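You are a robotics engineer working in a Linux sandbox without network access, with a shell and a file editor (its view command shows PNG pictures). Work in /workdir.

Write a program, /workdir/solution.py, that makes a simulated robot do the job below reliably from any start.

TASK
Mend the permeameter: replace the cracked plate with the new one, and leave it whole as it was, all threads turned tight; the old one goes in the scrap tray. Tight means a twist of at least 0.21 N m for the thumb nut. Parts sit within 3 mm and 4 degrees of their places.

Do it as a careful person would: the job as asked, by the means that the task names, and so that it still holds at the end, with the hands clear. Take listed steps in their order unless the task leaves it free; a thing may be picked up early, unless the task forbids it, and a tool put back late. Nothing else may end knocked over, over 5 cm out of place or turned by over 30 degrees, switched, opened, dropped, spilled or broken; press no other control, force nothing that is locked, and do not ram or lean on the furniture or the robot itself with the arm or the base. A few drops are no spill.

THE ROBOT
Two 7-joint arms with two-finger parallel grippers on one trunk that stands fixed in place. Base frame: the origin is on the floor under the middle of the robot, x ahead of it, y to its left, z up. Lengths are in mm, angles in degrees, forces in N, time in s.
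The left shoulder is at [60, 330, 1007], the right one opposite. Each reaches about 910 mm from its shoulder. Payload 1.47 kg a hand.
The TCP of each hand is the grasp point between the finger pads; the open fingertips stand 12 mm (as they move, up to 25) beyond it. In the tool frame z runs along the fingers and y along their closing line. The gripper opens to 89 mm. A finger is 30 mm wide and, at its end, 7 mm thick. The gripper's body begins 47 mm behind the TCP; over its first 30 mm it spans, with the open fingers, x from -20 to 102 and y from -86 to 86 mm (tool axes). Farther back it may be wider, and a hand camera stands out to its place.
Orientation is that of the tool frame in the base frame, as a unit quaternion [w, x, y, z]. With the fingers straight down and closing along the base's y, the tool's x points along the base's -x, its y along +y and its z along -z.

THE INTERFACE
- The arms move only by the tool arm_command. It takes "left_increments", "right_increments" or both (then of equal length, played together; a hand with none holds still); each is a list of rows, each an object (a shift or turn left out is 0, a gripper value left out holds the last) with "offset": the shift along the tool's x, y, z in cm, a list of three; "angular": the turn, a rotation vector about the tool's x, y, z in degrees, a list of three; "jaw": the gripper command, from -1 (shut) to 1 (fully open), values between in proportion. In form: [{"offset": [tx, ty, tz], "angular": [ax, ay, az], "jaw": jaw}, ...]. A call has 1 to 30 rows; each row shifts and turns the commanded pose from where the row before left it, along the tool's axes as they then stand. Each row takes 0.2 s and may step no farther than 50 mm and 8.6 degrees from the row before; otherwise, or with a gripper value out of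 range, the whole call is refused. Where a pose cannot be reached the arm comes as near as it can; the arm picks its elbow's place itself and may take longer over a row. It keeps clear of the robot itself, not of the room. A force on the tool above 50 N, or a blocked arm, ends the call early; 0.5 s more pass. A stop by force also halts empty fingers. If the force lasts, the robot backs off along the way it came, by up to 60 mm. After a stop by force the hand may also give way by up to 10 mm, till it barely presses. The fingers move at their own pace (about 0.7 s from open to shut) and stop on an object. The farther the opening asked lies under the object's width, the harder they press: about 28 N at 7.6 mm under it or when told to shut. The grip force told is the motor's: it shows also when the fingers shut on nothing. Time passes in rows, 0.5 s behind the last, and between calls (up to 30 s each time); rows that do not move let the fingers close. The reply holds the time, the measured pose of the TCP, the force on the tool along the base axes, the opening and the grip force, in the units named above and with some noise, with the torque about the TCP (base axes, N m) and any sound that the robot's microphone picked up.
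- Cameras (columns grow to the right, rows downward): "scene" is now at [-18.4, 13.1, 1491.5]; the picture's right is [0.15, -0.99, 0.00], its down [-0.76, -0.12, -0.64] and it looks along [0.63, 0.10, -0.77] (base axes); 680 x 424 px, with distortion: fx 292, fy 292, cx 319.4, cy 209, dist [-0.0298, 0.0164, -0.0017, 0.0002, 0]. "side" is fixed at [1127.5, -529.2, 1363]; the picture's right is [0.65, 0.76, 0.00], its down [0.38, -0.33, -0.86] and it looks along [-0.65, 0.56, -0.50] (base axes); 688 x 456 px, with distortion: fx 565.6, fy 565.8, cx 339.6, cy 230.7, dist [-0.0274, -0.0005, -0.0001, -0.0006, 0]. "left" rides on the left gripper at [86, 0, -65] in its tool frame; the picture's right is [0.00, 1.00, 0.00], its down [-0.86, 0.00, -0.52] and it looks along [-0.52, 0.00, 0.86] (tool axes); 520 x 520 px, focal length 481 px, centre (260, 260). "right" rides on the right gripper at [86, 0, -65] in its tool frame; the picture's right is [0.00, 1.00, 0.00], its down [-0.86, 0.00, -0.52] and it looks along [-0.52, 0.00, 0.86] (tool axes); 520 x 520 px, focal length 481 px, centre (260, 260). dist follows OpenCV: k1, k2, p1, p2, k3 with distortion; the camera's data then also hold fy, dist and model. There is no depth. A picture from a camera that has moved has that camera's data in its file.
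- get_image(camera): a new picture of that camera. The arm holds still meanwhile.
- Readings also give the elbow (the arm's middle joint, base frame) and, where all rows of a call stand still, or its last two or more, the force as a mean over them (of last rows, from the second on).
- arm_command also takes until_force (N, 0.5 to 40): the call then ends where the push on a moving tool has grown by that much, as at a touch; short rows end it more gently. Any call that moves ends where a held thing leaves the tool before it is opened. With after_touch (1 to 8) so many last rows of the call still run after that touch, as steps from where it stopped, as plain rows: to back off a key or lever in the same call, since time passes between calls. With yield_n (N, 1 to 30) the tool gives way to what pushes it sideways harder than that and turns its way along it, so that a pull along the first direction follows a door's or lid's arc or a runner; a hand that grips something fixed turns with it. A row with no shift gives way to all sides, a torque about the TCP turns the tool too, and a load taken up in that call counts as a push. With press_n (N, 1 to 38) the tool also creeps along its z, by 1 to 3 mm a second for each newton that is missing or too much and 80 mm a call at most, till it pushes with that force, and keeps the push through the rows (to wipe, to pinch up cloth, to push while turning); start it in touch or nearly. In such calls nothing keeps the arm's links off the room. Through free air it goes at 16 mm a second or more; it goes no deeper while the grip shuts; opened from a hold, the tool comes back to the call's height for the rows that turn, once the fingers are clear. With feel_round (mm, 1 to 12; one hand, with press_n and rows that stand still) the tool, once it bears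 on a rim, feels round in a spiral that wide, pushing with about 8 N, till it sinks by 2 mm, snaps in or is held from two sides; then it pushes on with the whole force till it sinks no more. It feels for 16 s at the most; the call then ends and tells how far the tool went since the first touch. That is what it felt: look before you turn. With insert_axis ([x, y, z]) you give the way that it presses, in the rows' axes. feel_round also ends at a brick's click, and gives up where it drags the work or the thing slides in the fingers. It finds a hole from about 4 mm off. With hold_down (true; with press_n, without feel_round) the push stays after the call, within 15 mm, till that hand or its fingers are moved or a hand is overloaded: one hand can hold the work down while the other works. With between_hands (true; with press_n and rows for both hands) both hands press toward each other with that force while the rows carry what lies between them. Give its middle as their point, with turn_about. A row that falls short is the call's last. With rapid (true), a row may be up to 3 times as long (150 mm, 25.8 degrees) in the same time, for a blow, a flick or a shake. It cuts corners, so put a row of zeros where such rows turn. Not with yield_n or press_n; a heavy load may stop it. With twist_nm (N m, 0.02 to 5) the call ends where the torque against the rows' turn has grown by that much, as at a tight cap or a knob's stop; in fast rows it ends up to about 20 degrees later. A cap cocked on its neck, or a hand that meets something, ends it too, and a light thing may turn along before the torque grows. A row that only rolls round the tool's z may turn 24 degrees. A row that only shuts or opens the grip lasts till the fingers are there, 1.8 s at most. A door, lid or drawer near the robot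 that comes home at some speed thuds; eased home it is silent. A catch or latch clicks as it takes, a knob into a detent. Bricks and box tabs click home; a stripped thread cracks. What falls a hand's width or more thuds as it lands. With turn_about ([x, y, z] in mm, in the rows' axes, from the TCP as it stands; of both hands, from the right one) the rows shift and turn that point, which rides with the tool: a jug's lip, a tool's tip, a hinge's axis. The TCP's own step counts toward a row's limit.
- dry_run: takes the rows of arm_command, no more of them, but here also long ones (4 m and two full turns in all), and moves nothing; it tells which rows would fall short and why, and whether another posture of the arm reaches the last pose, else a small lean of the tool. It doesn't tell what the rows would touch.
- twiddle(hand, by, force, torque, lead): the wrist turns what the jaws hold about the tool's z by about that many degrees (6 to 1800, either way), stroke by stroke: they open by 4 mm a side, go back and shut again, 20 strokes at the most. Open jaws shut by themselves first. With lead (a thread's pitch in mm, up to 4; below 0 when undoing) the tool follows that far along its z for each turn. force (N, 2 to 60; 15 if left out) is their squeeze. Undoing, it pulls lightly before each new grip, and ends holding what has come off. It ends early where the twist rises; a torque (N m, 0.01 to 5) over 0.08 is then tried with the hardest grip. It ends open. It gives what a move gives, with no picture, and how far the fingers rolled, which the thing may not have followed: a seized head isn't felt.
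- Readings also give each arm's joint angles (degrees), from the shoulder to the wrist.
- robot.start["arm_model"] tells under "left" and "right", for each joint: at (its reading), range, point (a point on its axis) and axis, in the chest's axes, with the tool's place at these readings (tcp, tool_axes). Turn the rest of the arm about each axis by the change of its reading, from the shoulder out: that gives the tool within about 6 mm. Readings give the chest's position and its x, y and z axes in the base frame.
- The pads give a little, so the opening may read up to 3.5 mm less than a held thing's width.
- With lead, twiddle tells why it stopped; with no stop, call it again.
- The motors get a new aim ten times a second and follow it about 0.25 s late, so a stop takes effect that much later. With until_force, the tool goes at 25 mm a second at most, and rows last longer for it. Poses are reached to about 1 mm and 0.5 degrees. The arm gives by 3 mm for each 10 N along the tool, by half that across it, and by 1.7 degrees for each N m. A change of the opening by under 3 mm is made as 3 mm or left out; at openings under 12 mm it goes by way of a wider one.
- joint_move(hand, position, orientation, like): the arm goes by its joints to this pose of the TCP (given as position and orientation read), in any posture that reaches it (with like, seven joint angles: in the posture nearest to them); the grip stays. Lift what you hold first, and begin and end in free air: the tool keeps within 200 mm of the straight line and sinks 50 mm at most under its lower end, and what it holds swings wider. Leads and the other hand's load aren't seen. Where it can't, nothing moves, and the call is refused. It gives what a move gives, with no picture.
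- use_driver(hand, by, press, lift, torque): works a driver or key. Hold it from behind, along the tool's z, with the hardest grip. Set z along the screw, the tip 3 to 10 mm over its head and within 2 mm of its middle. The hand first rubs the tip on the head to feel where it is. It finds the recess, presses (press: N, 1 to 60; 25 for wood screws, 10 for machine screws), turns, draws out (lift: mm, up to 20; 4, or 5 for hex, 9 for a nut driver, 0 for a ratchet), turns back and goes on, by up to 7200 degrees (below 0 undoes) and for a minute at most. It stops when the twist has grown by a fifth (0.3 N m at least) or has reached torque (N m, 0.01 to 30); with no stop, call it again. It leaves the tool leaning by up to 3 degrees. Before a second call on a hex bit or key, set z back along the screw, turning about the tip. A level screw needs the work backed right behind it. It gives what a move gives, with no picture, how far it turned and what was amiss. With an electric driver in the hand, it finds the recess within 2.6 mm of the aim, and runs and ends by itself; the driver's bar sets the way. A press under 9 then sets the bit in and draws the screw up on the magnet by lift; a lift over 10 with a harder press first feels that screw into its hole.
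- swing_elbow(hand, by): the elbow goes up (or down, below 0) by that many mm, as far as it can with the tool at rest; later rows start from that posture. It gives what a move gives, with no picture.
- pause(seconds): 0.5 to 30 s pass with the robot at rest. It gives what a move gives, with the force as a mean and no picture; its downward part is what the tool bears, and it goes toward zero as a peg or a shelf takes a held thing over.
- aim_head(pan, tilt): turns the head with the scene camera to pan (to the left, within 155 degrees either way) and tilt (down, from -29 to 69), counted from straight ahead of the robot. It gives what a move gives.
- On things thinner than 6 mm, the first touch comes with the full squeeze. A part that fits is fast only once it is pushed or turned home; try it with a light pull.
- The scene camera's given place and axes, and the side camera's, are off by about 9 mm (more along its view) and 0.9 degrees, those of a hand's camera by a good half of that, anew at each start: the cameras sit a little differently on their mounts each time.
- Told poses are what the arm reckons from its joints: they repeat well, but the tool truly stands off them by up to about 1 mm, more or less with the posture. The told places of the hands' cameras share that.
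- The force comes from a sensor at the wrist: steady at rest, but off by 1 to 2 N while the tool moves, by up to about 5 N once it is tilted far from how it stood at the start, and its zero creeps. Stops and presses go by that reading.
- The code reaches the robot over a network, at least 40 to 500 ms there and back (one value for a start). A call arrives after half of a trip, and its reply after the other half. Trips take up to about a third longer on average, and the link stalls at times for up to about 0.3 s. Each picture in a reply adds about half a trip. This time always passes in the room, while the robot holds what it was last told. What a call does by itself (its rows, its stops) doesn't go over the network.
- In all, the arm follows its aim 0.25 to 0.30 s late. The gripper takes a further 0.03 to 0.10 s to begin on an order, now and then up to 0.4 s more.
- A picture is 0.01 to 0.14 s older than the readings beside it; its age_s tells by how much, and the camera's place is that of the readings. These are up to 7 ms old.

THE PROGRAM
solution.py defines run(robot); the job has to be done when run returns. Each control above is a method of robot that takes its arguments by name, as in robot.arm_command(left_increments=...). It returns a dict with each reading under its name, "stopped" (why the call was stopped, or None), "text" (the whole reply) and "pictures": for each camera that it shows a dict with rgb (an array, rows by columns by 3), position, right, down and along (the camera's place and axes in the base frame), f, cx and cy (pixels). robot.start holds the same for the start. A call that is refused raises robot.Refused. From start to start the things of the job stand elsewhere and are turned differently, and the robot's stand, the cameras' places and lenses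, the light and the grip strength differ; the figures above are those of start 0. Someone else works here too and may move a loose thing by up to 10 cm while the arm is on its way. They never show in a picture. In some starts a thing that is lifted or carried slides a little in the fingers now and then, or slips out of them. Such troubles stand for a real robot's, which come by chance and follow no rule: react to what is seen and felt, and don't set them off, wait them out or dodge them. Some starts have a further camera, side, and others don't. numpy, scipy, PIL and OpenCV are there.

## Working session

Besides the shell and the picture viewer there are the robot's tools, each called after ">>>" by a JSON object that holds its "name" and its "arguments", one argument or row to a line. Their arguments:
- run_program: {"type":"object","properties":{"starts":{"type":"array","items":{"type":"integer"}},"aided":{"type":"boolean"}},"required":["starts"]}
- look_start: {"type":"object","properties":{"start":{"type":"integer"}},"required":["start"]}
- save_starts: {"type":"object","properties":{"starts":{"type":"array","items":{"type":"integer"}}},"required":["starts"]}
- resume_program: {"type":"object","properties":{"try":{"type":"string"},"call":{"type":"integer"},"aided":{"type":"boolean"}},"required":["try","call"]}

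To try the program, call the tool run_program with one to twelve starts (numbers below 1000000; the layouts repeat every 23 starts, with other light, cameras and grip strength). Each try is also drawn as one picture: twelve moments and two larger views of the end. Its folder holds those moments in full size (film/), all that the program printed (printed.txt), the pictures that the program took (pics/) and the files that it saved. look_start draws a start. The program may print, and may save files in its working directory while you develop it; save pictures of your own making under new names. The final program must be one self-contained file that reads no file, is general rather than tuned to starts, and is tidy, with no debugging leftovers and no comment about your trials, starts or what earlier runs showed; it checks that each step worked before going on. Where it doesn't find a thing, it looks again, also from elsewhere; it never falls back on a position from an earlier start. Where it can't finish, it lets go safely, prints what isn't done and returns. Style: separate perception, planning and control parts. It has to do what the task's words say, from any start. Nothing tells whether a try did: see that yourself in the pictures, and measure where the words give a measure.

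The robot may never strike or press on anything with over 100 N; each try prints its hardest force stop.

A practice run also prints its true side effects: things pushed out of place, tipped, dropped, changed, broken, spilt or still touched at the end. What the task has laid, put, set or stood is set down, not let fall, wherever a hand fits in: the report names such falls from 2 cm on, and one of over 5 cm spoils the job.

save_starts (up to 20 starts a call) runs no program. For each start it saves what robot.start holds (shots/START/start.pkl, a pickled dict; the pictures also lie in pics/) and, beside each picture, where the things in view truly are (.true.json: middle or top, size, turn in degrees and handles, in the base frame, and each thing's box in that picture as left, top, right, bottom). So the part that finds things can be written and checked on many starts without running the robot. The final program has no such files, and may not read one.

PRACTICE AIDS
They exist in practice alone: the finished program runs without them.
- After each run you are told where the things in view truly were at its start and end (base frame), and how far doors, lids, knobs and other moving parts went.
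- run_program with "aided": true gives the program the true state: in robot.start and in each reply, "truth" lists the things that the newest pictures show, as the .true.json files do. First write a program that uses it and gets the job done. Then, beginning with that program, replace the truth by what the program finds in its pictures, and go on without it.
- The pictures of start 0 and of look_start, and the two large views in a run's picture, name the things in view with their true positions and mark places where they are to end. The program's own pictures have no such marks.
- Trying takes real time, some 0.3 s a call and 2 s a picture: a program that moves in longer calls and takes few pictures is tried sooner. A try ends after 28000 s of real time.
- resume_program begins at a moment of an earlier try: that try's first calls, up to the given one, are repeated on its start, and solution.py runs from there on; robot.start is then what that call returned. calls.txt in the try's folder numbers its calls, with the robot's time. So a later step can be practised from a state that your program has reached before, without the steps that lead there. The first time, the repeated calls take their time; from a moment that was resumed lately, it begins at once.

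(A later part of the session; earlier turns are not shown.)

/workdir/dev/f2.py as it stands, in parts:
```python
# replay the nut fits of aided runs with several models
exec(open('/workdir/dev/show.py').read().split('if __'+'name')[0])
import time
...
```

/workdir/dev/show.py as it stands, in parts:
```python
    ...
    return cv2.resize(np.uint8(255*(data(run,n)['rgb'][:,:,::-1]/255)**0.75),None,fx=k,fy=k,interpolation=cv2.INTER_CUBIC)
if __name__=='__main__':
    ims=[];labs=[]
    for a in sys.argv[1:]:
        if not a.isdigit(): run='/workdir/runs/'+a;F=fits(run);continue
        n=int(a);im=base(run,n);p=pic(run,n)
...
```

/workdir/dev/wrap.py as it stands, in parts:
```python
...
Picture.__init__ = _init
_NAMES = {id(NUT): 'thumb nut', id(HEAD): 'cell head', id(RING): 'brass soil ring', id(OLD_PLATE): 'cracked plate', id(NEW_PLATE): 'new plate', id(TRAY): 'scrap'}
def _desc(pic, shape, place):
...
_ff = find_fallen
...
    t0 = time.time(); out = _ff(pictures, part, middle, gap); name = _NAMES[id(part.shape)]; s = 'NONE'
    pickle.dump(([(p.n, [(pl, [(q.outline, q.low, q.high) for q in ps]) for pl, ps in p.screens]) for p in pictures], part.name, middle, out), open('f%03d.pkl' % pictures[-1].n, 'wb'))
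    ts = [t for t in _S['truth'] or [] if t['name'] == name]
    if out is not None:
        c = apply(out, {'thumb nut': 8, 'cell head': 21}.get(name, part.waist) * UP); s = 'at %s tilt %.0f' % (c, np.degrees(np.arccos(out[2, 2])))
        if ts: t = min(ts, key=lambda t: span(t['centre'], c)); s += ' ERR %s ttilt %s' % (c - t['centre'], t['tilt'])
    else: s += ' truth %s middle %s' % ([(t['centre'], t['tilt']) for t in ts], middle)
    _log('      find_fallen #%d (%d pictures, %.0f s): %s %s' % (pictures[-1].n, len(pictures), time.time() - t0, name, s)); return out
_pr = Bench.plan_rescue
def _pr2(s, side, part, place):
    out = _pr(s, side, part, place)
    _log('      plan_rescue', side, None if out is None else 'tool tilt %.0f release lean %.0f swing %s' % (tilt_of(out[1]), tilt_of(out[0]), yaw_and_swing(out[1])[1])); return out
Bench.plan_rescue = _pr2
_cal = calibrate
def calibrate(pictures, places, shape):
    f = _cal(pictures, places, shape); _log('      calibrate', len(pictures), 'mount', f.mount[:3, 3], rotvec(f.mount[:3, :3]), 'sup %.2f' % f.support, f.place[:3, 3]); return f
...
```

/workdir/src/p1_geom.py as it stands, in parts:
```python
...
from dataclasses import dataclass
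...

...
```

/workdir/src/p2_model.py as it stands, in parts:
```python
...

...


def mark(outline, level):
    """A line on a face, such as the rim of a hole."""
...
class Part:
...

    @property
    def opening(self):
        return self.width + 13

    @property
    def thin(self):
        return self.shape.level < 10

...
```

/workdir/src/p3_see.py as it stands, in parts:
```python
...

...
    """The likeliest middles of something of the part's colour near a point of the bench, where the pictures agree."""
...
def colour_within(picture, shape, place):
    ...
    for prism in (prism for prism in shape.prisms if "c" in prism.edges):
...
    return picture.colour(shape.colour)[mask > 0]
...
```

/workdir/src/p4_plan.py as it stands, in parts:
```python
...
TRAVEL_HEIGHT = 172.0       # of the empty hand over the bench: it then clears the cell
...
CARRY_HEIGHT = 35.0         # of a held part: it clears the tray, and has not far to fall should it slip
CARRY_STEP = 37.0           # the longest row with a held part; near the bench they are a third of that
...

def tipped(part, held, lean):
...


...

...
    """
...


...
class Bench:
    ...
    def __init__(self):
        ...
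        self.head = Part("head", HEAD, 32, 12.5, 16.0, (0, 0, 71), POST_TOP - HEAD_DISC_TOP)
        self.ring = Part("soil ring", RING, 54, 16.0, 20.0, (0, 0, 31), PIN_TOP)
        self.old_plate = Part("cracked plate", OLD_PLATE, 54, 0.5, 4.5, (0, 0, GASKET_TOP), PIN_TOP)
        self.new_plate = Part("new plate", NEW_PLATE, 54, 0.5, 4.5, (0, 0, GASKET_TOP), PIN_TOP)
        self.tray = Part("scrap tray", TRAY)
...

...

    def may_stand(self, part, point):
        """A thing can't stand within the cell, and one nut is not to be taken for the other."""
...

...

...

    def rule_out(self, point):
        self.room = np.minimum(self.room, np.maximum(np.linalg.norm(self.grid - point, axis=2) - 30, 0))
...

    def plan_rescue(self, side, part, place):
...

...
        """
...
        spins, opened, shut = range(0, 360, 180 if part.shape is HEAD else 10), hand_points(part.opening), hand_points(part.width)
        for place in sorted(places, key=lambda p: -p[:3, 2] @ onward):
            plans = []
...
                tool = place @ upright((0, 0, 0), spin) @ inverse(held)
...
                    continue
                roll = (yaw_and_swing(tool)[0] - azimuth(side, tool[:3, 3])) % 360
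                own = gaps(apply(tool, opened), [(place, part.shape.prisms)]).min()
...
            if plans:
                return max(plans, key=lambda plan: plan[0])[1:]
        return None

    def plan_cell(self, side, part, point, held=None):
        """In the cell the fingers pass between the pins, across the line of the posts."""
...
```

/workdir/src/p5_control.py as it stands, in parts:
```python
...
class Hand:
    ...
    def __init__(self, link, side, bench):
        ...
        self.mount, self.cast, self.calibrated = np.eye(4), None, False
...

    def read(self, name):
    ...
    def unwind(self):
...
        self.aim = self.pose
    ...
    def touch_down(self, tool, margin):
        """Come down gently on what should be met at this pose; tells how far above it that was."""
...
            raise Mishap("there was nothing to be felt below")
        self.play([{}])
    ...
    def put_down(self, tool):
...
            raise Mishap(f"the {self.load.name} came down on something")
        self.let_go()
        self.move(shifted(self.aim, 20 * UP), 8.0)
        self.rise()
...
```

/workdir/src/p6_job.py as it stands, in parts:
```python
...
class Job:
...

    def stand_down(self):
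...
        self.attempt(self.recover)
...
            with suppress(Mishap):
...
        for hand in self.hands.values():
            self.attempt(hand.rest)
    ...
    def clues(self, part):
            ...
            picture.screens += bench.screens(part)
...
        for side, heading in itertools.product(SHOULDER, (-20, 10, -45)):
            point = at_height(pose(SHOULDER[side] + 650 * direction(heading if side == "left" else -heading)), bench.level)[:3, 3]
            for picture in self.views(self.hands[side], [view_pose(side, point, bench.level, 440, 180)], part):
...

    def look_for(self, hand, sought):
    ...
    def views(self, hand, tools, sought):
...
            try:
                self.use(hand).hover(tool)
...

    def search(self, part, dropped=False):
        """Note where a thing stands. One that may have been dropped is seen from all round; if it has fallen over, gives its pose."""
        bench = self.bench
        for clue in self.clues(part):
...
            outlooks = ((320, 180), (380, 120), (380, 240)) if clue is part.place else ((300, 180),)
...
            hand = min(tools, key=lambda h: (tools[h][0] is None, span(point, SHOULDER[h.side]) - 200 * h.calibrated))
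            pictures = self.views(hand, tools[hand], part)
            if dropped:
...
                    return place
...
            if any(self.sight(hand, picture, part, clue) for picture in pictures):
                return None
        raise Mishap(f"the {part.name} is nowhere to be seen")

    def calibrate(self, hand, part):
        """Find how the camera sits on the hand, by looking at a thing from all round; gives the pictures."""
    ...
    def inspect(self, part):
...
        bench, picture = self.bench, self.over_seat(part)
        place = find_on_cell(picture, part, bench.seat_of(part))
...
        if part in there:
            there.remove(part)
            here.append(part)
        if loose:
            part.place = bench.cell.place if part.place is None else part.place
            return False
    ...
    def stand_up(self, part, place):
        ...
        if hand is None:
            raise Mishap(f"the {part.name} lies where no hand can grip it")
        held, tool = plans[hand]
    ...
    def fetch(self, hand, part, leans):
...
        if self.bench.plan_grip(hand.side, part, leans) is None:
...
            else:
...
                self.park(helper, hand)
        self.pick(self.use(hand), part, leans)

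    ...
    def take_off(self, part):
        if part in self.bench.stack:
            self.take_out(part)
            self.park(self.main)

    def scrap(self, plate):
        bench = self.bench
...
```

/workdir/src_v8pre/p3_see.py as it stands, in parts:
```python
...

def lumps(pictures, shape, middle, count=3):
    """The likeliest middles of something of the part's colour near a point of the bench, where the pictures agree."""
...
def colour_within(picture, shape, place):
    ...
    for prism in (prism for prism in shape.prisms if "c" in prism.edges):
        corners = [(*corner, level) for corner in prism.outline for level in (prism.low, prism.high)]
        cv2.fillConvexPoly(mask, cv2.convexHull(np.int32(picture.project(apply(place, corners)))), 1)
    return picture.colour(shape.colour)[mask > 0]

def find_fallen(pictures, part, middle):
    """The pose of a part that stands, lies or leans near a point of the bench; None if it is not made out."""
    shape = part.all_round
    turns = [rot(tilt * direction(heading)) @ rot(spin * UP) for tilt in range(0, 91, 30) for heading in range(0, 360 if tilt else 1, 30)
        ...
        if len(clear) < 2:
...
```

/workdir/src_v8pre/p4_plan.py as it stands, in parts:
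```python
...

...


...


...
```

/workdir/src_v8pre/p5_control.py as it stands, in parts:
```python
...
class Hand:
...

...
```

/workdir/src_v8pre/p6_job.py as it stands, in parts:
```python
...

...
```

View /workdir/view/a.png

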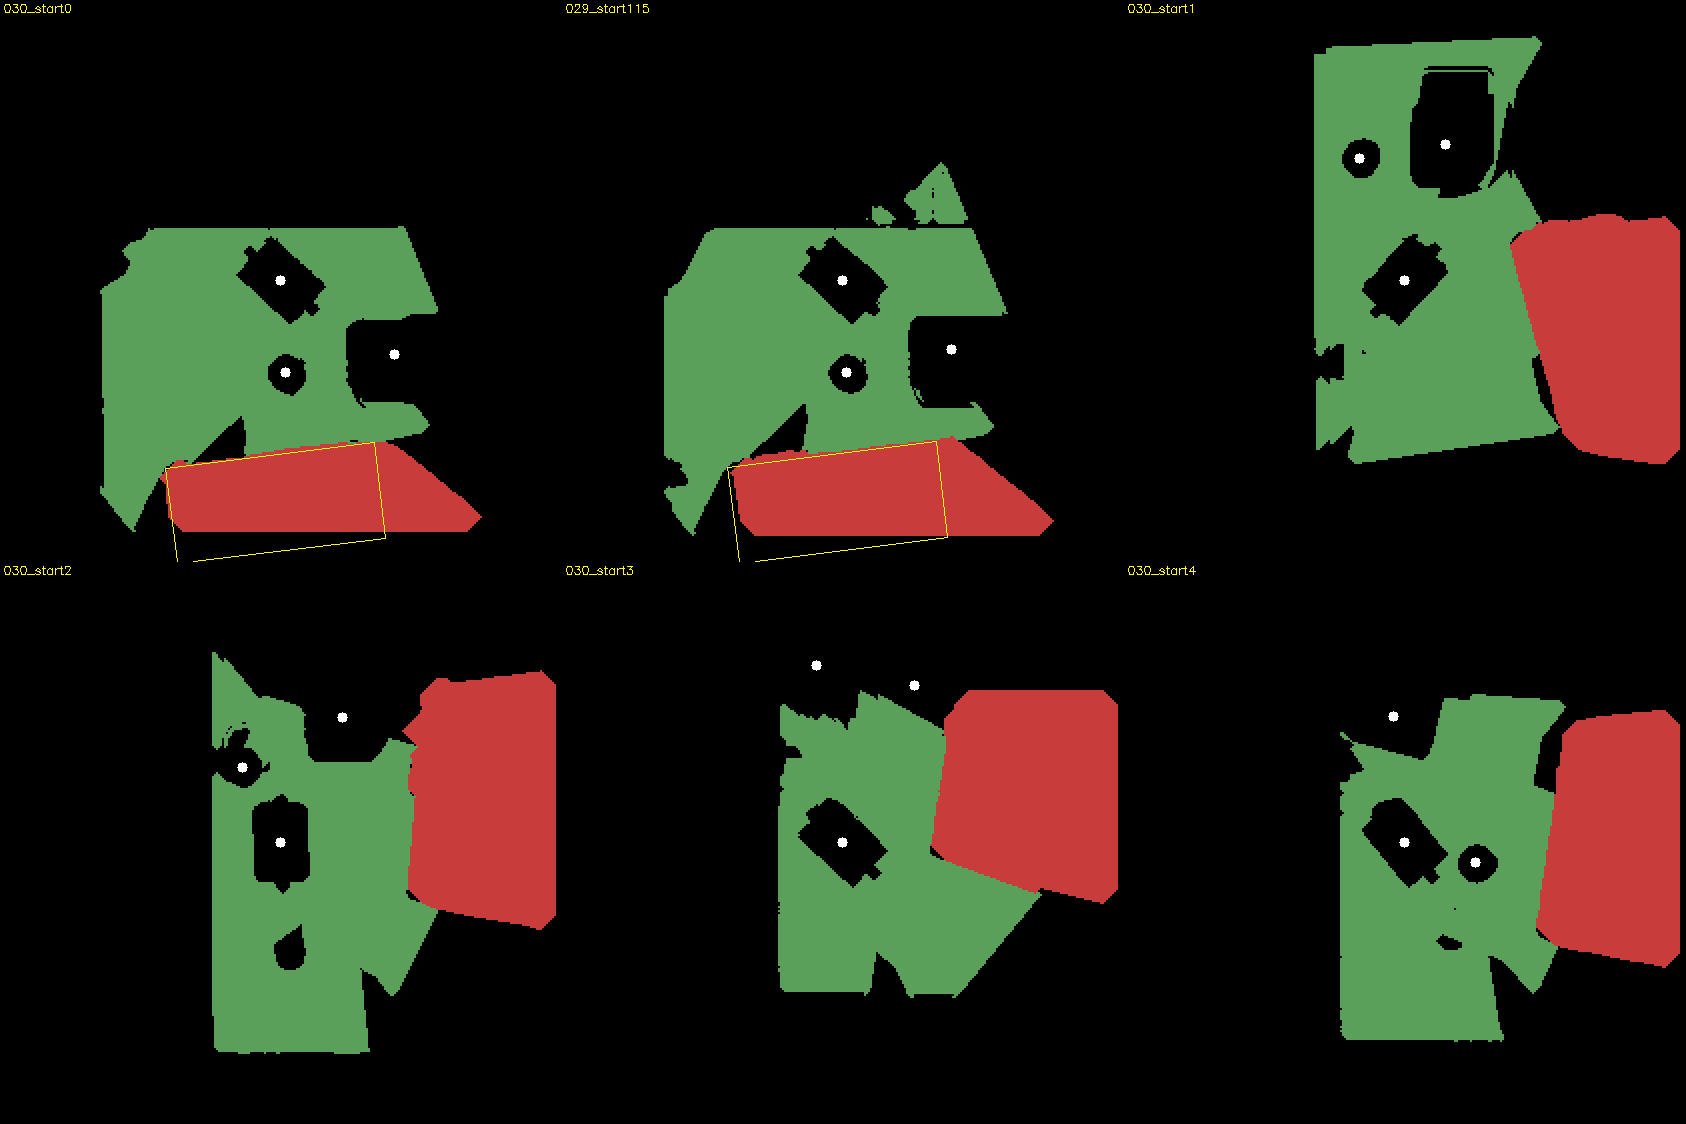

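```bash
cd /workdir; diff -r src src_v8pre && echo "src untouched"; cat > /tmp/e.py <<'E'
exec(open('/workdir/dev/ed.py').read())
# ---- model
sub('p2', '''def mark(outline, level):''', '''def corners_of(prisms):
    return np.vstack([np.column_stack([prism.outline, np.full(len(prism.outline), level)]) for prism in prisms for level in (prism.low, prism.high)])


def mark(outline, level):''')
sub('p2', '''    @property
    def all_round(self):''', '''    @property
    def reversible(self):
        """Whether it looks the same upside down."""
        return self.shape not in (NUT, HEAD)

    @property
    def all_round(self):''')
# ---- perception
sub('p3', '''        corners = [(*corner, level) for corner in prism.outline for level in (prism.low, prism.high)]
        cv2.fillConvexPoly(mask, cv2.convexHull(np.int32(picture.project(apply(place, corners)))), 1)''',
'''        cv2.fillConvexPoly(mask, cv2.convexHull(np.int32(picture.project(apply(place, corners_of([prism]))))), 1)''')
sub('p3', '''def find_fallen(pictures, part, middle):
    """The pose of a part that stands, lies or leans near a point of the bench; None if it is not made out."""
    shape = part.all_round
    turns = [rot(tilt * direction(heading)) @ rot(spin * UP) for tilt in range(0, 91, 30) for heading in range(0, 360 if tilt else 1, 30)
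             for spin in (range(0, 180, 20) if shape is HEAD else [0])]
    for point in lumps(pictures, shape, middle):
        clear = [picture for picture in pictures if picture.shows(point[None], 15)[0]]
        if len(clear) < 2:
            continue
        guesses = [pose(point, turn) @ pose(-part.waist * UP) for turn in turns]
        guesses.sort(key=lambda place: sum(np.sum(0.5 - colour_within(picture, shape, place)) for picture in clear))
        fits = [fit_edges(clear, shape, guess, [8, 8, 8, 20, 20, 20 * bool(shape.period)], rough=True) for guess in guesses[:12]]
        fit = max(fits, key=lambda f: f.support)
''', '''def find_fallen(pictures, part, middle, gap):
    """The pose of a part that stands, lies or leans near a point of the bench; None if it is not made out.

    `gap` tells how far some points are from the bench and the other things: the part has to rest on them.
    """
    shape = part.all_round
    turns = [rot(tilt * direction(heading)) @ rot(spin * UP) for tilt in range(0, 91 if part.reversible else 181, 30)
             for heading in range(0, 360 if tilt % 180 else 1, 30) for spin in (range(0, 180, 20) if shape is HEAD else [0])]
    for point in lumps(pictures, shape, middle):
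        clear = [picture for picture in pictures if picture.shows(point[None], 15)[0]]
        if len(clear) < 2 or gap(point[None]) < 0:
            continue
        guesses = [pose(point, turn) @ pose(-part.waist * UP) for turn in turns]
        guesses.sort(key=lambda place: sum(np.sum(0.5 - colour_within(picture, shape, place)) for picture in clear))
        fits = [fit_edges(clear, shape, guess, [8, 8, 8, 20, 20, 20 * bool(shape.period)], rough=True) for guess in guesses[:16]]
        fit = max(fits, key=lambda f: f.support - 0.03 * min(abs(gap(apply(f.place, corners_of(shape.prisms)))), 6))
''')
sub('p3', 'def lumps(pictures, shape, middle, count=3):', 'def lumps(pictures, shape, middle, count=5):')
# ---- planning
sub('p4', '''def waist_hold(part, lean, aside, depth):
    """The hold with the fingers leaning by any angle, their tips this far beyond the part's waist."""
    return pose([-aside, 0, fingertip(part.width) - depth], tool_pose((0, 0, 0), 0.0, lean_toward(180, lean))[:3, :3].T) @ pose(-part.waist * UP)


def tipped(part, held, lean):
    """The hold with which a part is leaned more or less than it was gripped, its lowest edge on the floor."""
    foot = min(part.all_round.prisms, key=lambda prism: prism.low).outline[:, 0].max()
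    return held @ inverse(turned_about(np.eye(4), [np.copysign(foot, lean), 0, 0], lean_toward(180, lean)))
''', '''def tipped(part, held, lean):
    """The hold with which a part is leaned more or less than it was gripped, its lowest edge as low as before."""
    turn, corners = pose(matrix=rot(lean_toward(180, lean))), corners_of(part.all_round.prisms)
    return held @ inverse(shifted(turn, (corners[:, 2].min() - apply(turn, corners)[:, 2].min()) * UP))


def rescue_holds(part):
    """Holds round the waist of a part that lies or leans, each with the hold to set it down by and with its merit.

    The hand can't lean by over 60 degrees, so the part may be set down tipped: it then sinks onto its foot,
    or, if it lay upside down, stays on its side for a second go.
    """
    for lean, aside, depth in itertools.product(range(0, 166, 15), (0, 6, -6, 11, -11), (9, 5, 2)):
        turn = tool_pose((0, 0, 0), 0.0, lean_toward(180, lean))[:3, :3].T
        held = pose([-aside, 0, fingertip(part.width) - depth], turn) @ pose(-part.waist * UP)
        release = tipped(part, held, -max(0, (lean - 30) / 2, lean - 60))
        release = release @ pose(min(apply(inverse(release), hand_points(part.width))[:, 2].min(), 0) * UP)
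        sink = apply(inverse(release) @ held, part.waist * UP)[2] - part.waist
        if sink < 15:
            yield held, release, depth / 3 - abs(aside) / 7 - lean / 20 - sink / 10
''')
s=open('/workdir/src/p4_plan.py').read()
a=s.index('    def plan_rescue(');b=s.index('    def plan_cell(')
s=s[:a]+'''    def plan_rescue(self, side, part, place):
        """The hold with which to set down a part that lies or leans, and the pose in which to grip it; None if this hand can't.

        Should both its ends look alike, it is taken to have toppled away from the cell.
        """
        waist = apply(place, part.waist * UP)
        places = [place, turned_about(place, waist, 180 * place[:3, 0])][:1 + part.reversible]
        onward = UP + 0.5 * direction(bearing(waist - self.cell.place[:3, 3]))
        spins, opened, shut = range(0, 360, 180 if part.shape is HEAD else 10), hand_points(part.opening), hand_points(part.width)
        for place in sorted(places, key=lambda p: -p[:3, 2] @ onward):
            plans = []
            for (held, release, merit), spin in itertools.product(rescue_holds(part), spins):
                tool = place @ upright((0, 0, 0), spin) @ inverse(held)
                if tool[2, 2] > -0.72 or slack(side, tool) < 8 or slack(side, backed_off(tool)) < 0:
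                    continue
                roll = (yaw_and_swing(tool)[0] - azimuth(side, tool[:3, 3])) % 360
                own = gaps(apply(tool, opened), [(place, part.shape.prisms)]).min()
                room = self.gap(part, np.vstack([apply(tool, shut), apply(tool, opened), apply(backed_off(tool), opened)]))
                if min(own, room) > 1.4 and 45 < roll < 315 and self.may_hover(tool):
                    plans.append((merit + min(room, 5) - tilt_of(tool) / 30 - abs(tool[2, 1]) * 3, release, tool))
            if plans:
                return max(plans, key=lambda plan: plan[0])[1:]
        return None

'''+s[b:]
open('/workdir/src/p4_plan.py','w').write(s)
sub('p4', '''    def may_stand(self, part, point):''', '''    def gap(self, part, points):
        """How near the points come to the bench or to any known thing but this part."""
        return min(points[:, 2].min() - self.level, gaps(points, [self.cell_solid()] + self.others(part)).min())

    def may_stand(self, part, point):''')
sub('p4', '''    def rule_out(self, point):''', '''    def may_lie(self, point):
        """What looks like a part is none if it is off the mapped top or on an unknown thing, such as a picture of it."""
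        return self.grid is None or min(self.read(self.inland, point[None]), self.read(self.headroom, point[None])) > 0

    def may_hover(self, tool):
        """Whether the hand is high enough to clear anything, or else hardly over anything unknown."""
        points = apply(tool, hand_points(WIDE_OPEN))
        return self.grid is None or bool(np.all((points[:, 2] > self.level + TALLEST) | (self.read(self.headroom, points) > -25)))

    def rule_out(self, point):''')
sub('p4', '''CARRY_HEIGHT = 35.0 ''', '''TALLEST = 290.0             # that an unknown thing on the bench is taken to be
CARRY_HEIGHT = 35.0 ''')
# ---- control
sub('p5', '''        self.load, self.held = None, None
''', '''        self.load, self.held, self.balked = None, None, False
''')
sub('p5', '''        """An arm that has fallen short may have run into a joint's limit: lift it, and give it back its first posture."""''',
'''        """Lift the arm and give it back its first posture: it may have run into a joint's limit or let its elbow sink."""''')
sub('p5', '''        self.approach(shifted(tool, margin * UP))
        if not self.feel(shifted(tool, -(margin + 3) * UP)):
''', '''        if not (self.feel(shifted(tool, margin * UP), 4.0, TOUCH + 1.5) or self.feel(shifted(tool, -(margin + 3) * UP))):
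''')
sub('p5', '''        """Lower the held part till it stands, and leave it there."""
        if self.touch_down(tool, 11.0) > 8:
            raise Mishap(f"the {self.load.name} came down on something")
        self.let_go()
''', '''        """Lower the held part till it stands, and leave it there. If it touches early at two places, it just hangs low."""
        self.balked = self.touch_down(tool, 11.0) > 8 and not self.balked
        if self.balked:
            raise Mishap(f"the {self.load.name} came down on something")
        self.let_go()
''')
# ---- job
sub('p6', '''    def stand_down(self):
        self.attempt(self.recover)
''', '''    def stand_down(self):
        """Let go safely, if need be on whatever is right below the hand, and take the arms out of the way."""
        self.attempt(self.recover)
        if self.active.load:
            with suppress(Mishap):
                self.active.feel(at_height(self.active.aim, self.bench.level), 2.0)
                self.active.let_go()
''')
sub('p6', '''            yield from (place for _, place in blobs(picture, part.shape, bench.level, middle, 500))
''', '''            yield from (place for _, place in blobs(picture, part.shape, bench.level, middle, 500) if bench.may_lie(place[:3, 3]))
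''')
sub('p6', '''[view_pose(side, point, bench.level, 400, 180)], part):
                yield from (place for _, place in blobs(picture, part.shape, bench.level, point, 300))
''', '''[view_pose(side, point, bench.level, 440, 180)], part):
                yield from (place for _, place in blobs(picture, part.shape, bench.level, point, 300) if bench.may_lie(place[:3, 3]))
''')
sub('p6', '''        """Pictures from those of the poses that the arm reaches."""
        for tool in (tool for tool in tools if tool is not None):
''', '''        """Pictures from those of the poses that are safe and that the arm reaches."""
        for tool in (tool for tool in tools if tool is not None and self.bench.may_hover(tool)):
''')
s=open('/workdir/src/p6_job.py').read()
a=s.index('    def search(');b=s.index('    def calibrate(')
s=s[:a]+'''    def search(self, part, dropped=False):
        """Note where a thing stands. One that may have been dropped is seen from all round; if it has fallen over, gives its pose."""
        bench = self.bench
        for clue in self.clues(part):
            foot = at_height(clue, bench.level)[:3, 3]
            point = foot + part.shape.level * UP
            outlooks = ((320, 180), (380, 120), (380, 240)) if clue is part.place else ((300, 180),)
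            tools = {hand: [view_pose(side, point, bench.level, *outlook) for outlook in outlooks] for side, hand in self.hands.items()}
            hand = min(tools, key=lambda h: (tools[h][0] is None, span(point, SHOULDER[h.side]) - 200 * h.calibrated))
            pictures = self.views(hand, tools[hand], part)
            if dropped:
                pictures = [*pictures, *self.views(hand, views_all_round(hand.side, point, bench.level, hand.roll > 180), part)]
                hand.strained |= bool(pictures)
                place = find_fallen(pictures, part, foot, partial(bench.gap, part)) if pictures else None
                if place is not None and not bench.stands(part, place):
                    return place
                clue = clue if place is None else upright(place[:3, 3], yaw_of(place))
            if any(self.sight(hand, picture, part, clue) for picture in pictures):
                return None
        raise Mishap(f"the {part.name} is nowhere to be seen")

'''+s[b:]
open('/workdir/src/p6_job.py','w').write(s)
sub('p1', 'from functools import cached_property', 'from functools import cached_property, partial')
sub('p6', '''        """See whether a part is on the cell, and note it; tells whether it sits in its seat."""
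        bench, picture = self.bench, self.over_seat(part)
        place = find_on_cell(picture, part, bench.seat_of(part))
        here, there = (bench.loose, bench.stack) if place is None else (bench.stack, bench.loose)
        if part in there:
            there.remove(part)
            here.append(part)
        if place is None:
''', '''        """See whether a part is on the cell, and note it; tells whether it sits in its seat. One that leans much counts as loose."""
        bench, picture = self.bench, self.over_seat(part)
        place = find_on_cell(picture, part, bench.seat_of(part))
        loose = place is None or tilt_of(place) > 12
        here, there = (bench.loose, bench.stack) if loose else (bench.stack, bench.loose)
        if part in there:
            there.remove(part)
            here.append(part)
        if loose:
''')
sub('p6', '''has fallen where no hand can grip it''', '''lies where no hand can grip it''')
sub('p6', '''        """Get a part from the bench into this hand; one that is too far for that is first put down nearer."""
        if self.bench.plan_grip(hand.side, part, leans) is None:
            helper = self.use(self.hand_for(part, part.place[:3, 3]))
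            self.pick(helper, part, LEANS)
            self.park(helper, hand)
''', '''        """Get a part from the bench into this hand; one that lies badly for that is first put down elsewhere."""
        if self.bench.plan_grip(hand.side, part, leans) is None:
            helpers = (self.hand_for(part, part.place[:3, 3]), *self.hands.values())
            helper = next((each for each in helpers if self.bench.plan_grip(each.side, part, LEANS)), None)
            if helper is None:
                self.stand_up(part, part.place)
            else:
                self.pick(self.use(helper), part, LEANS)
                self.park(helper, hand)
''')
sub('p6', '''                return
            self.take_off(part)
''', '''                return
            self.take_out(part)
            self.park(self.main)
''')
sub('/workdir/dev/wrap.py', '''def find_fallen(pictures, part, middle):
    t0 = time.time(); out = _ff(pictures, part, middle);''', '''def find_fallen(pictures, part, middle, gap):
    b = gap.func.__self__; pickle.dump(([(pl, [(q.outline, q.low, q.high) for q in ps]) for pl, ps in [b.cell_solid()] + b.others(part)], b.level, b.cell.place), open('g%03d.pkl' % pictures[-1].n, 'wb'))
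    t0 = time.time(); out = _ff(pictures, part, middle, gap);''')
E
python /tmp/e.py && ./build.sh dev/e19.py; ls runs/030_*/f[0-9]*.pkl | wc -l; grep -h "find_fallen" runs/030_start{2,5,6,9,11}/log.txt | cut -c1-200 | head -60
```

```text
src untouched
1965 solution.py
313
      find_fallen #113 (8 pictures, 6 s): thumb nut at [677.5  39.1 766.2] tilt 0 ERR [-0.5 -1.9  0.2] ttilt 0
      find_fallen #151 (8 pictures, 4 s): thumb nut at [706.3 368.5 748.1] tilt 0 ERR [ 0.3 -1.5  0.1] ttilt 0
      find_fallen #194 (8 pictures, 15 s): cell head at [521.  100.2 761.4] tilt 52 ERR [-8.  -1.8  6.4] ttilt 129
      find_fallen #222 (8 pictures, 30 s): cell head NONE truth [([529.0, 102.0, 755.0], 129)] middle [555.5  90.2 740.3]
      find_fallen #243 (6 pictures, 10 s): cell head NONE truth [([529.0, 102.0, 755.0], 129)] middle [510.  110.  740.3]
      find_fallen #264 (6 pictures, 10 s): cell head NONE truth [([529.0, 102.0, 755.0], 129)] middle [510.  115.  740.3]
      find_fallen #285 (6 pictures, 13 s): cell head NONE truth [([529.0, 102.0, 755.0], 129)] middle [510.  105.  740.3]
      find_fallen #306 (6 pictures, 11 s): cell head NONE truth [([529.0, 102.0, 755.0], 129)] middle [524.8 102.7 740.3]
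      find_fallen #324 (6 pictures, 11 s): cell head NONE truth [([529.0, 102.0, 755.0], 129)] middle [521.8  57.7 740.3]
      find_fallen #342 (6 pictures, 10 s): cell head NONE truth [([529.0, 102.0, 755.0], 129)] middle [512.8 144.7 740.3]
      find_fallen #377 (6 pictures, 8 s): cell head NONE truth [([529.0, 102.0, 755.0], 129)] middle [526.6  97.6 740.3]
      find_fallen #395 (6 pictures, 14 s): cell head NONE truth [([529.0, 102.0, 755.0], 129)] middle [532.6 142.6 740.3]
      find_fallen #423 (8 pictures, 10 s): cell head NONE truth [([529.0, 102.0, 755.0], 129)] middle [555.5  90.2 740.3]
      find_fallen #444 (6 pictures, 8 s): cell head NONE truth [([529.0, 102.0, 755.0], 129)] middle [510.  110.  740.3]
      find_fallen #465 (6 pictures, 12 s): cell head NONE truth [([529.0, 102.0, 755.0], 129)] middle [510.  115.  740.3]
      find_fallen #486 (6 pictures, 8 s): cell head NONE truth [([529.0, 102.0, 755.0], 129)] middle [510.  105.  740.3]
      find_fallen #507 (6 pictures, 9 s): cell head NONE truth [([529.0, 102.0, 755.0], 129)] middle [524.8 102.7 740.3]
      find_fallen #525 (6 pictures, 8 s): cell head NONE truth [([529.0, 102.0, 755.0], 129)] middle [521.8  57.7 740.3]
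      find_fallen #543 (6 pictures, 12 s): cell head NONE truth [([529.0, 102.0, 755.0], 129)] middle [512.8 144.7 740.3]
      find_fallen #578 (6 pictures, 7 s): cell head NONE truth [([529.0, 102.0, 755.0], 129)] middle [526.6  97.6 740.3]
      find_fallen #596 (6 pictures, 8 s): cell head NONE truth [([529.0, 102.0, 755.0], 129)] middle [532.6 142.6 740.3]
      find_fallen #624 (8 pictures, 8 s): cell head at [520.8 100.7 760.3] tilt 52 ERR [-8.2 -1.3  5.3] ttilt 129
      find_fallen #652 (8 pictures, 16 s): cell head NONE truth [([529.0, 102.0, 755.0], 129)] middle [555.5  90.2 740.3]
      find_fallen #673 (6 pictures, 8 s): cell head NONE truth [([529.0, 102.0, 755.0], 129)] middle [510.  105.  740.3]
      find_fallen #694 (6 pictures, 14 s): cell head NONE truth [([529.0, 102.0, 755.0], 129)] middle [510.  115.  740.3]
      find_fallen #715 (6 pictures, 8 s): cell head NONE truth [([529.0, 102.0, 755.0], 129)] middle [510.  105.  740.3]
      find_fallen #736 (6 pictures, 8 s): cell head NONE truth [([529.0, 102.0, 755.0], 129)] middle [524.8 102.7 740.3]
      find_fallen #754 (6 pictures, 8 s): cell head NONE truth [([529.0, 102.0, 755.0], 129)] middle [521.8  57.7 740.3]
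      find_fallen #772 (6 pictures, 12 s): cell head NONE truth [([529.0, 102.0, 755.0], 129)] middle [512.8 144.7 740.3]
      find_fallen #807 (6 pictures, 9 s): cell head NONE truth [([529.0, 102.0, 755.0], 129)] middle [526.6  97.6 740.3]
      find_fallen #825 (6 pictures, 8 s): cell head NONE truth [([529.0, 102.0, 755.0], 129)] middle [532.6 142.6 740.3]
      find_fallen #123 (8 pictures, 10 s): thumb nut at [719.4  85.  742.4] tilt 0 ERR [ 0.4 -1.  -5.6] ttilt 180
      find_fallen #161 (8 pictures, 4 s): thumb nut at [646.7 446.3 742.3] tilt 1
      find_fallen #198 (8 pictures, 3 s): thumb nut at [647.5 447.2 742.4] tilt 0 ERR [ 0.5 -0.8 -5.6] ttilt 180
      find_fallen #235 (8 pictures, 4 s): thumb nut at [648.5 446.9 742.3] tilt 0 ERR [ 0.5 -0.1 -5.7] ttilt 180
      find_fallen #272 (8 pictures, 12 s): thumb nut at [648.4 447.3 742.4] tilt 1
      find_fallen #309 (8 pictures, 5 s): thumb nut at [647.5 446.3 742.3] tilt 1 ERR [ 0.5 -0.7 -5.7] ttilt 180
      find_fallen #346 (8 pictures, 3 s): thumb nut at [649.2 447.3 742.3] tilt 0
      find_fallen #383 (8 pictures, 4 s): thumb nut at [648.7 447.7 742.5] tilt 0 ERR [ 0.7 -0.3 -5.5] ttilt 180
      find_fallen #413 (8 pictures, 8 s): thumb nut at [631.1 379.8 742.4] tilt 1 ERR [ 1.1 -0.2 -5.6] ttilt 180
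      find_fallen #450 (8 pictures, 4 s): thumb nut at [648.5 447.9 742.3] tilt 0
      find_fallen #487 (8 pictures, 7 s): thumb nut at [648.4 447.9 742.3] tilt 1 ERR [ 1.4 -0.1 -5.7] ttilt 180
      find_fallen #524 (8 pictures, 7 s): thumb nut at [649.7 447.4 742.3] tilt 1 ERR [ 0.7 -0.6 -5.7] ttilt 180
      find_fallen #561 (8 pictures, 4 s): thumb nut at [648.2 447.9 742.5] tilt 1
      find_fallen #598 (8 pictures, 4 s): thumb nut at [648.1 449.1 742.4] tilt 0
      find_fallen #635 (8 pictures, 3 s): thumb nut at [648.9 447.6 742.6] tilt 1 ERR [ 0.9 -0.4 -5.4] ttilt 180
      find_fallen #672 (8 pictures, 5 s): thumb nut at [649.1 447.5 742.4] tilt 0
      find_fallen #709 (8 pictures, 5 s): thumb nut at [647.3 447.6 742.3] tilt 1 ERR [ 1.3 -0.4 -5.7] ttilt 180
      find_fallen #746 (8 pictures, 6 s): thumb nut at [649.  449.  742.3] tilt 1 ERR [ 1.   0.  -5.7] ttilt 180
      find_fallen #783 (8 pictures, 9 s): thumb nut at [648.7 447.5 742.3] tilt 0 ERR [ 0.7 -0.5 -5.7] ttilt 180
      find_fallen #820 (8 pictures, 5 s): thumb nut at [649.6 447.5 742.4] tilt 1 ERR [ 0.6 -0.5 -5.6] ttilt 180
      find_fallen #115 (8 pictures, 9 s): thumb nut at [691.4 164.5 746.6] tilt 0 ERR [ 0.4 -1.5 -1.4] ttilt 0
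      find_fallen #158 (8 pictures, 7 s): cell head at [749.6 399.6 760.6] tilt 51 ERR [2.6 6.6 5.6] ttilt 129
      find_fallen #186 (8 pictures, 12 s): cell head at [749.6 399.6 760.4] tilt 51 ERR [2.6 6.6 5.4] ttilt 129
      find_fallen #214 (8 pictures, 4 s): cell head at [749.6 399.7 760.9] tilt 52 ERR [2.6 6.7 5.9] ttilt 129
      find_fallen #242 (8 pictures, 5 s): cell head at [749.6 399.5 760.5] tilt 51 ERR [2.6 6.5 5.5] ttilt 129
      find_fallen #270 (8 pictures, 8 s): cell head at [749.5 399.6 760.8] tilt 51 ERR [2.5 6.6 5.8] ttilt 129
      find_fallen #120 (8 pictures, 17 s): thumb nut NONE truth [([639.0, 419.0, 748.0], 0), ([558.0, 192.0, 756.0], 138)] middle [539.7 224.  739.2]
      find_fallen #141 (6 pictures, 4 s): thumb nut at [639.  419.2 747.1] tilt 0 ERR [ 0.   0.2 -0.9] ttilt 0
      find_fallen #159 (6 pictures, 5 s): thumb nut NONE truth [([639.0, 419.0, 748.0], 0), ([558.0, 192.0, 756.0], 138)] middle [560.  195.  739.2]
```

```bash
cd /workdir; cat > dev/f3.py <<'E'
# offline replay of find_fallen: f3.py RUN:n RUN:n ...
import sys,time
sys.argv,args=sys.argv[:1],sys.argv[1:]
exec(open('/workdir/dev/show.py').read().split("if __name__")[0])
NAMES={'thumb nut':'thumb nut','head':'cell head','soil ring':'brass soil ring','cracked plate':'cracked plate','new plate':'new plate'}
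def load(run,n):
    ps,name,middle,old=pickle.load(open(f'{run}/f{n:03d}.pkl','rb'));pics=[]
    for m,screens in ps:
        p=pic(run,m);p.screens=[(pl,[Prism(*q) for q in qs]) for pl,qs in screens];pics.append(p)
    b=Bench();part=next(p for p in b.stack+b.loose if p.name==name);level=middle[2]
    if os.path.exists(f'{run}/g{n:03d}.pkl'): solids=[(pl,[Prism(*q) for q in qs]) for pl,qs in pickle.load(open(f'{run}/g{n:03d}.pkl','rb'))[0]]
    else: solids=pics[0].screens[1:]
    return pics,part,middle,solids,(lambda pts:min(pts[:,2].min()-level,gaps(pts,solids).min()))
if __name__=='__main__':
  for a in args:
    r,n=a.split(':');run='/workdir/runs/'+r;pics,part,middle,solids,gap=load(run,int(n))
    t0=time.time();out=find_fallen(pics,part,middle,gap)
    ts=[t for p in pics[::-1] for t in p.truth or [] if t['name']==NAMES[part.name]]
    if out is None: print(a,part.name,'NONE',[(t['centre'],t['tilt']) for t in ts[:2]],middle);continue
    c=apply(out,{'thumb nut':8,'head':21}.get(part.name,part.waist)*UP);t=min(ts,key=lambda t:span(t['centre'],c)) if ts else dict(centre=c*0,tilt=None)
    print(a,part.name,'tilt %.0f true %s'%(np.degrees(np.arccos(out[2,2])),t['tilt']),'err',c-t['centre'],'gap %.1f'%gap(apply(out,corners_of(part.all_round.prisms))),'%.0fs'%(time.time()-t0),flush=True)
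E
python - <<'E' > /tmp/cases.txt
import re,glob
for run in sorted(glob.glob('/workdir/runs/030_*')):
    seen=set()
    for l in open(run+'/log.txt'):
        m=re.search(r'find_fallen #(\d+) \(8 pictures.*?\): (thumb nut|cell head|brass soil ring|cracked plate)(.*)',l)
        if m:
            t=re.findall(r'ttilt (\d+)|\], (\d+)\)',m[3]);key=(m[2],tuple(sorted(set(a or b for a,b in t))))
            if key not in seen and t: seen.add(key);print(run.split('/')[-1]+':'+m[1])
E
wc -l /tmp/cases.txt; (python dev/f3.py $(awk 'NR%2' /tmp/cases.txt) > /tmp/a.txt & python dev/f3.py $(awk 'NR%2==0' /tmp/cases.txt) > /tmp/b.txt; wait); cat /tmp/a.txt /tmp/b.txt | sort -k2,3
```

```text
32 /tmp/cases.txt
030_start10:280 cracked plate tilt 25 true 26 err [ 0.55  0.58 -0.4 ] gap -0.3 2s
030_start11:327 cracked plate tilt 1 true 0 err [-0.5  -0.35 -0.19] gap 0.7 2s
030_start4:287 cracked plate tilt 0 true 0 err [ 0.17 -0.58 -0.69] gap 0.1 3s
030_start7:295 cracked plate tilt 26 true 27 err [-0.3   0.25 -1.1 ] gap 0.8 2s
030_start0:180 head NONE [([515.0, 65.0, 755.0], 129), ([515.0, 65.0, 755.0], 129)] [540.33   4.2  738.09]
030_start1:159 head NONE [([599.0, -58.0, 755.0], 129), ([599.0, -58.0, 755.0], 129)] [619.91 -55.18 739.13]
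030_start9:202 head NONE [([658.0, 122.0, 760.0], 155), ([658.0, 122.0, 760.0], 155)] [673.13 112.12 739.2 ]
030_start2:194 head tilt 52 true 129 err [-8.03 -1.76  6.4 ] gap -14.6 4s
030_start3:160 head tilt 0 true 0 err [ 0.27 -0.42 -1.18] gap -0.4 5s
030_start6:158 head tilt 51 true 129 err [2.57 6.58 5.56] gap -13.8 4s
030_start7:163 head tilt 5 true 5 err [-0.78 -0.54 -1.09] gap -0.7 4s
030_start10:197 soil ring tilt 0 true 180 err [ 0.64  0.68 -1.1 ] gap 0.1 3s
030_start11:240 soil ring tilt 90 true 90 err [-0.05 -0.44 -0.57] gap 0.2 3s
030_start11:277 soil ring tilt 0 true 0 err [ 0.01 -0.44 -0.76] gap 0.0 3s
030_start4:198 soil ring tilt 90 true 90 err [-0.01 -0.42 -0.74] gap -0.3 3s
030_start4:235 soil ring tilt 0 true 180 err [-0.14 -0.44 -0.5 ] gap -0.2 3s
030_start7:206 soil ring tilt 89 true 90 err [ 0.18 -0.13 -0.8 ] gap 0.0 3s
030_start7:243 soil ring tilt 0 true 0 err [ 0.6  -0.38 -1.25] gap -0.3 3s
030_start9:1580 soil ring tilt 103 true 103 err [-0.38 -0.1  -0.81] gap 1.1 2s
030_start9:1617 soil ring tilt 0 true 0 err [ 0.14 -0.06 -0.98] gap -0.2 3s
030_start0:137 thumb nut tilt 0 true 0 err [-1.05 -0.81 -1.56] gap 0.3 3s
030_start10:118 thumb nut tilt 0 true 0 err [ 0.08 -0.03 -1.47] gap -0.3 3s
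030_start11:162 thumb nut tilt 1 true 0 err [-0.35 -0.31 -0.66] gap 0.1 3s
030_start1:116 thumb nut tilt 1 true 0 err [ 0.75 -0.28 -1.2 ] gap -0.4 2s
030_start2:113 thumb nut tilt 0 true 0 err [-0.53 -1.88  0.19] gap 0.4 3s
030_start3:117 thumb nut tilt 1 true 0 err [-0.52  0.22 -1.6 ] gap -0.7 3s
030_start4:120 thumb nut tilt 0 true 0 err [ 0.33 -1.26 -0.67] gap -0.3 5s
030_start5:123 thumb nut tilt 0 true 180 err [ 0.39 -0.95 -5.55] gap -5.1 3s
030_start6:115 thumb nut tilt 0 true 0 err [ 0.34 -1.53 -1.39] gap -0.0 4s
030_start7:120 thumb nut tilt 0 true 0 err [-0.58  0.38 -1.32] gap -0.4 3s
030_start8:117 thumb nut tilt 0 true 180 err [ 0.59  0.02 -5.73] gap -5.0 3s
030_start9:120 thumb nut tilt 139 true 138 err [ 0.49 -0.14 -0.96] gap -0.5 5s
```

```bash
cd /workdir; python dev/show.py 030_start0 180 177 030_start9 202 199 030_start5 123 120
```

```text
(no output)
```

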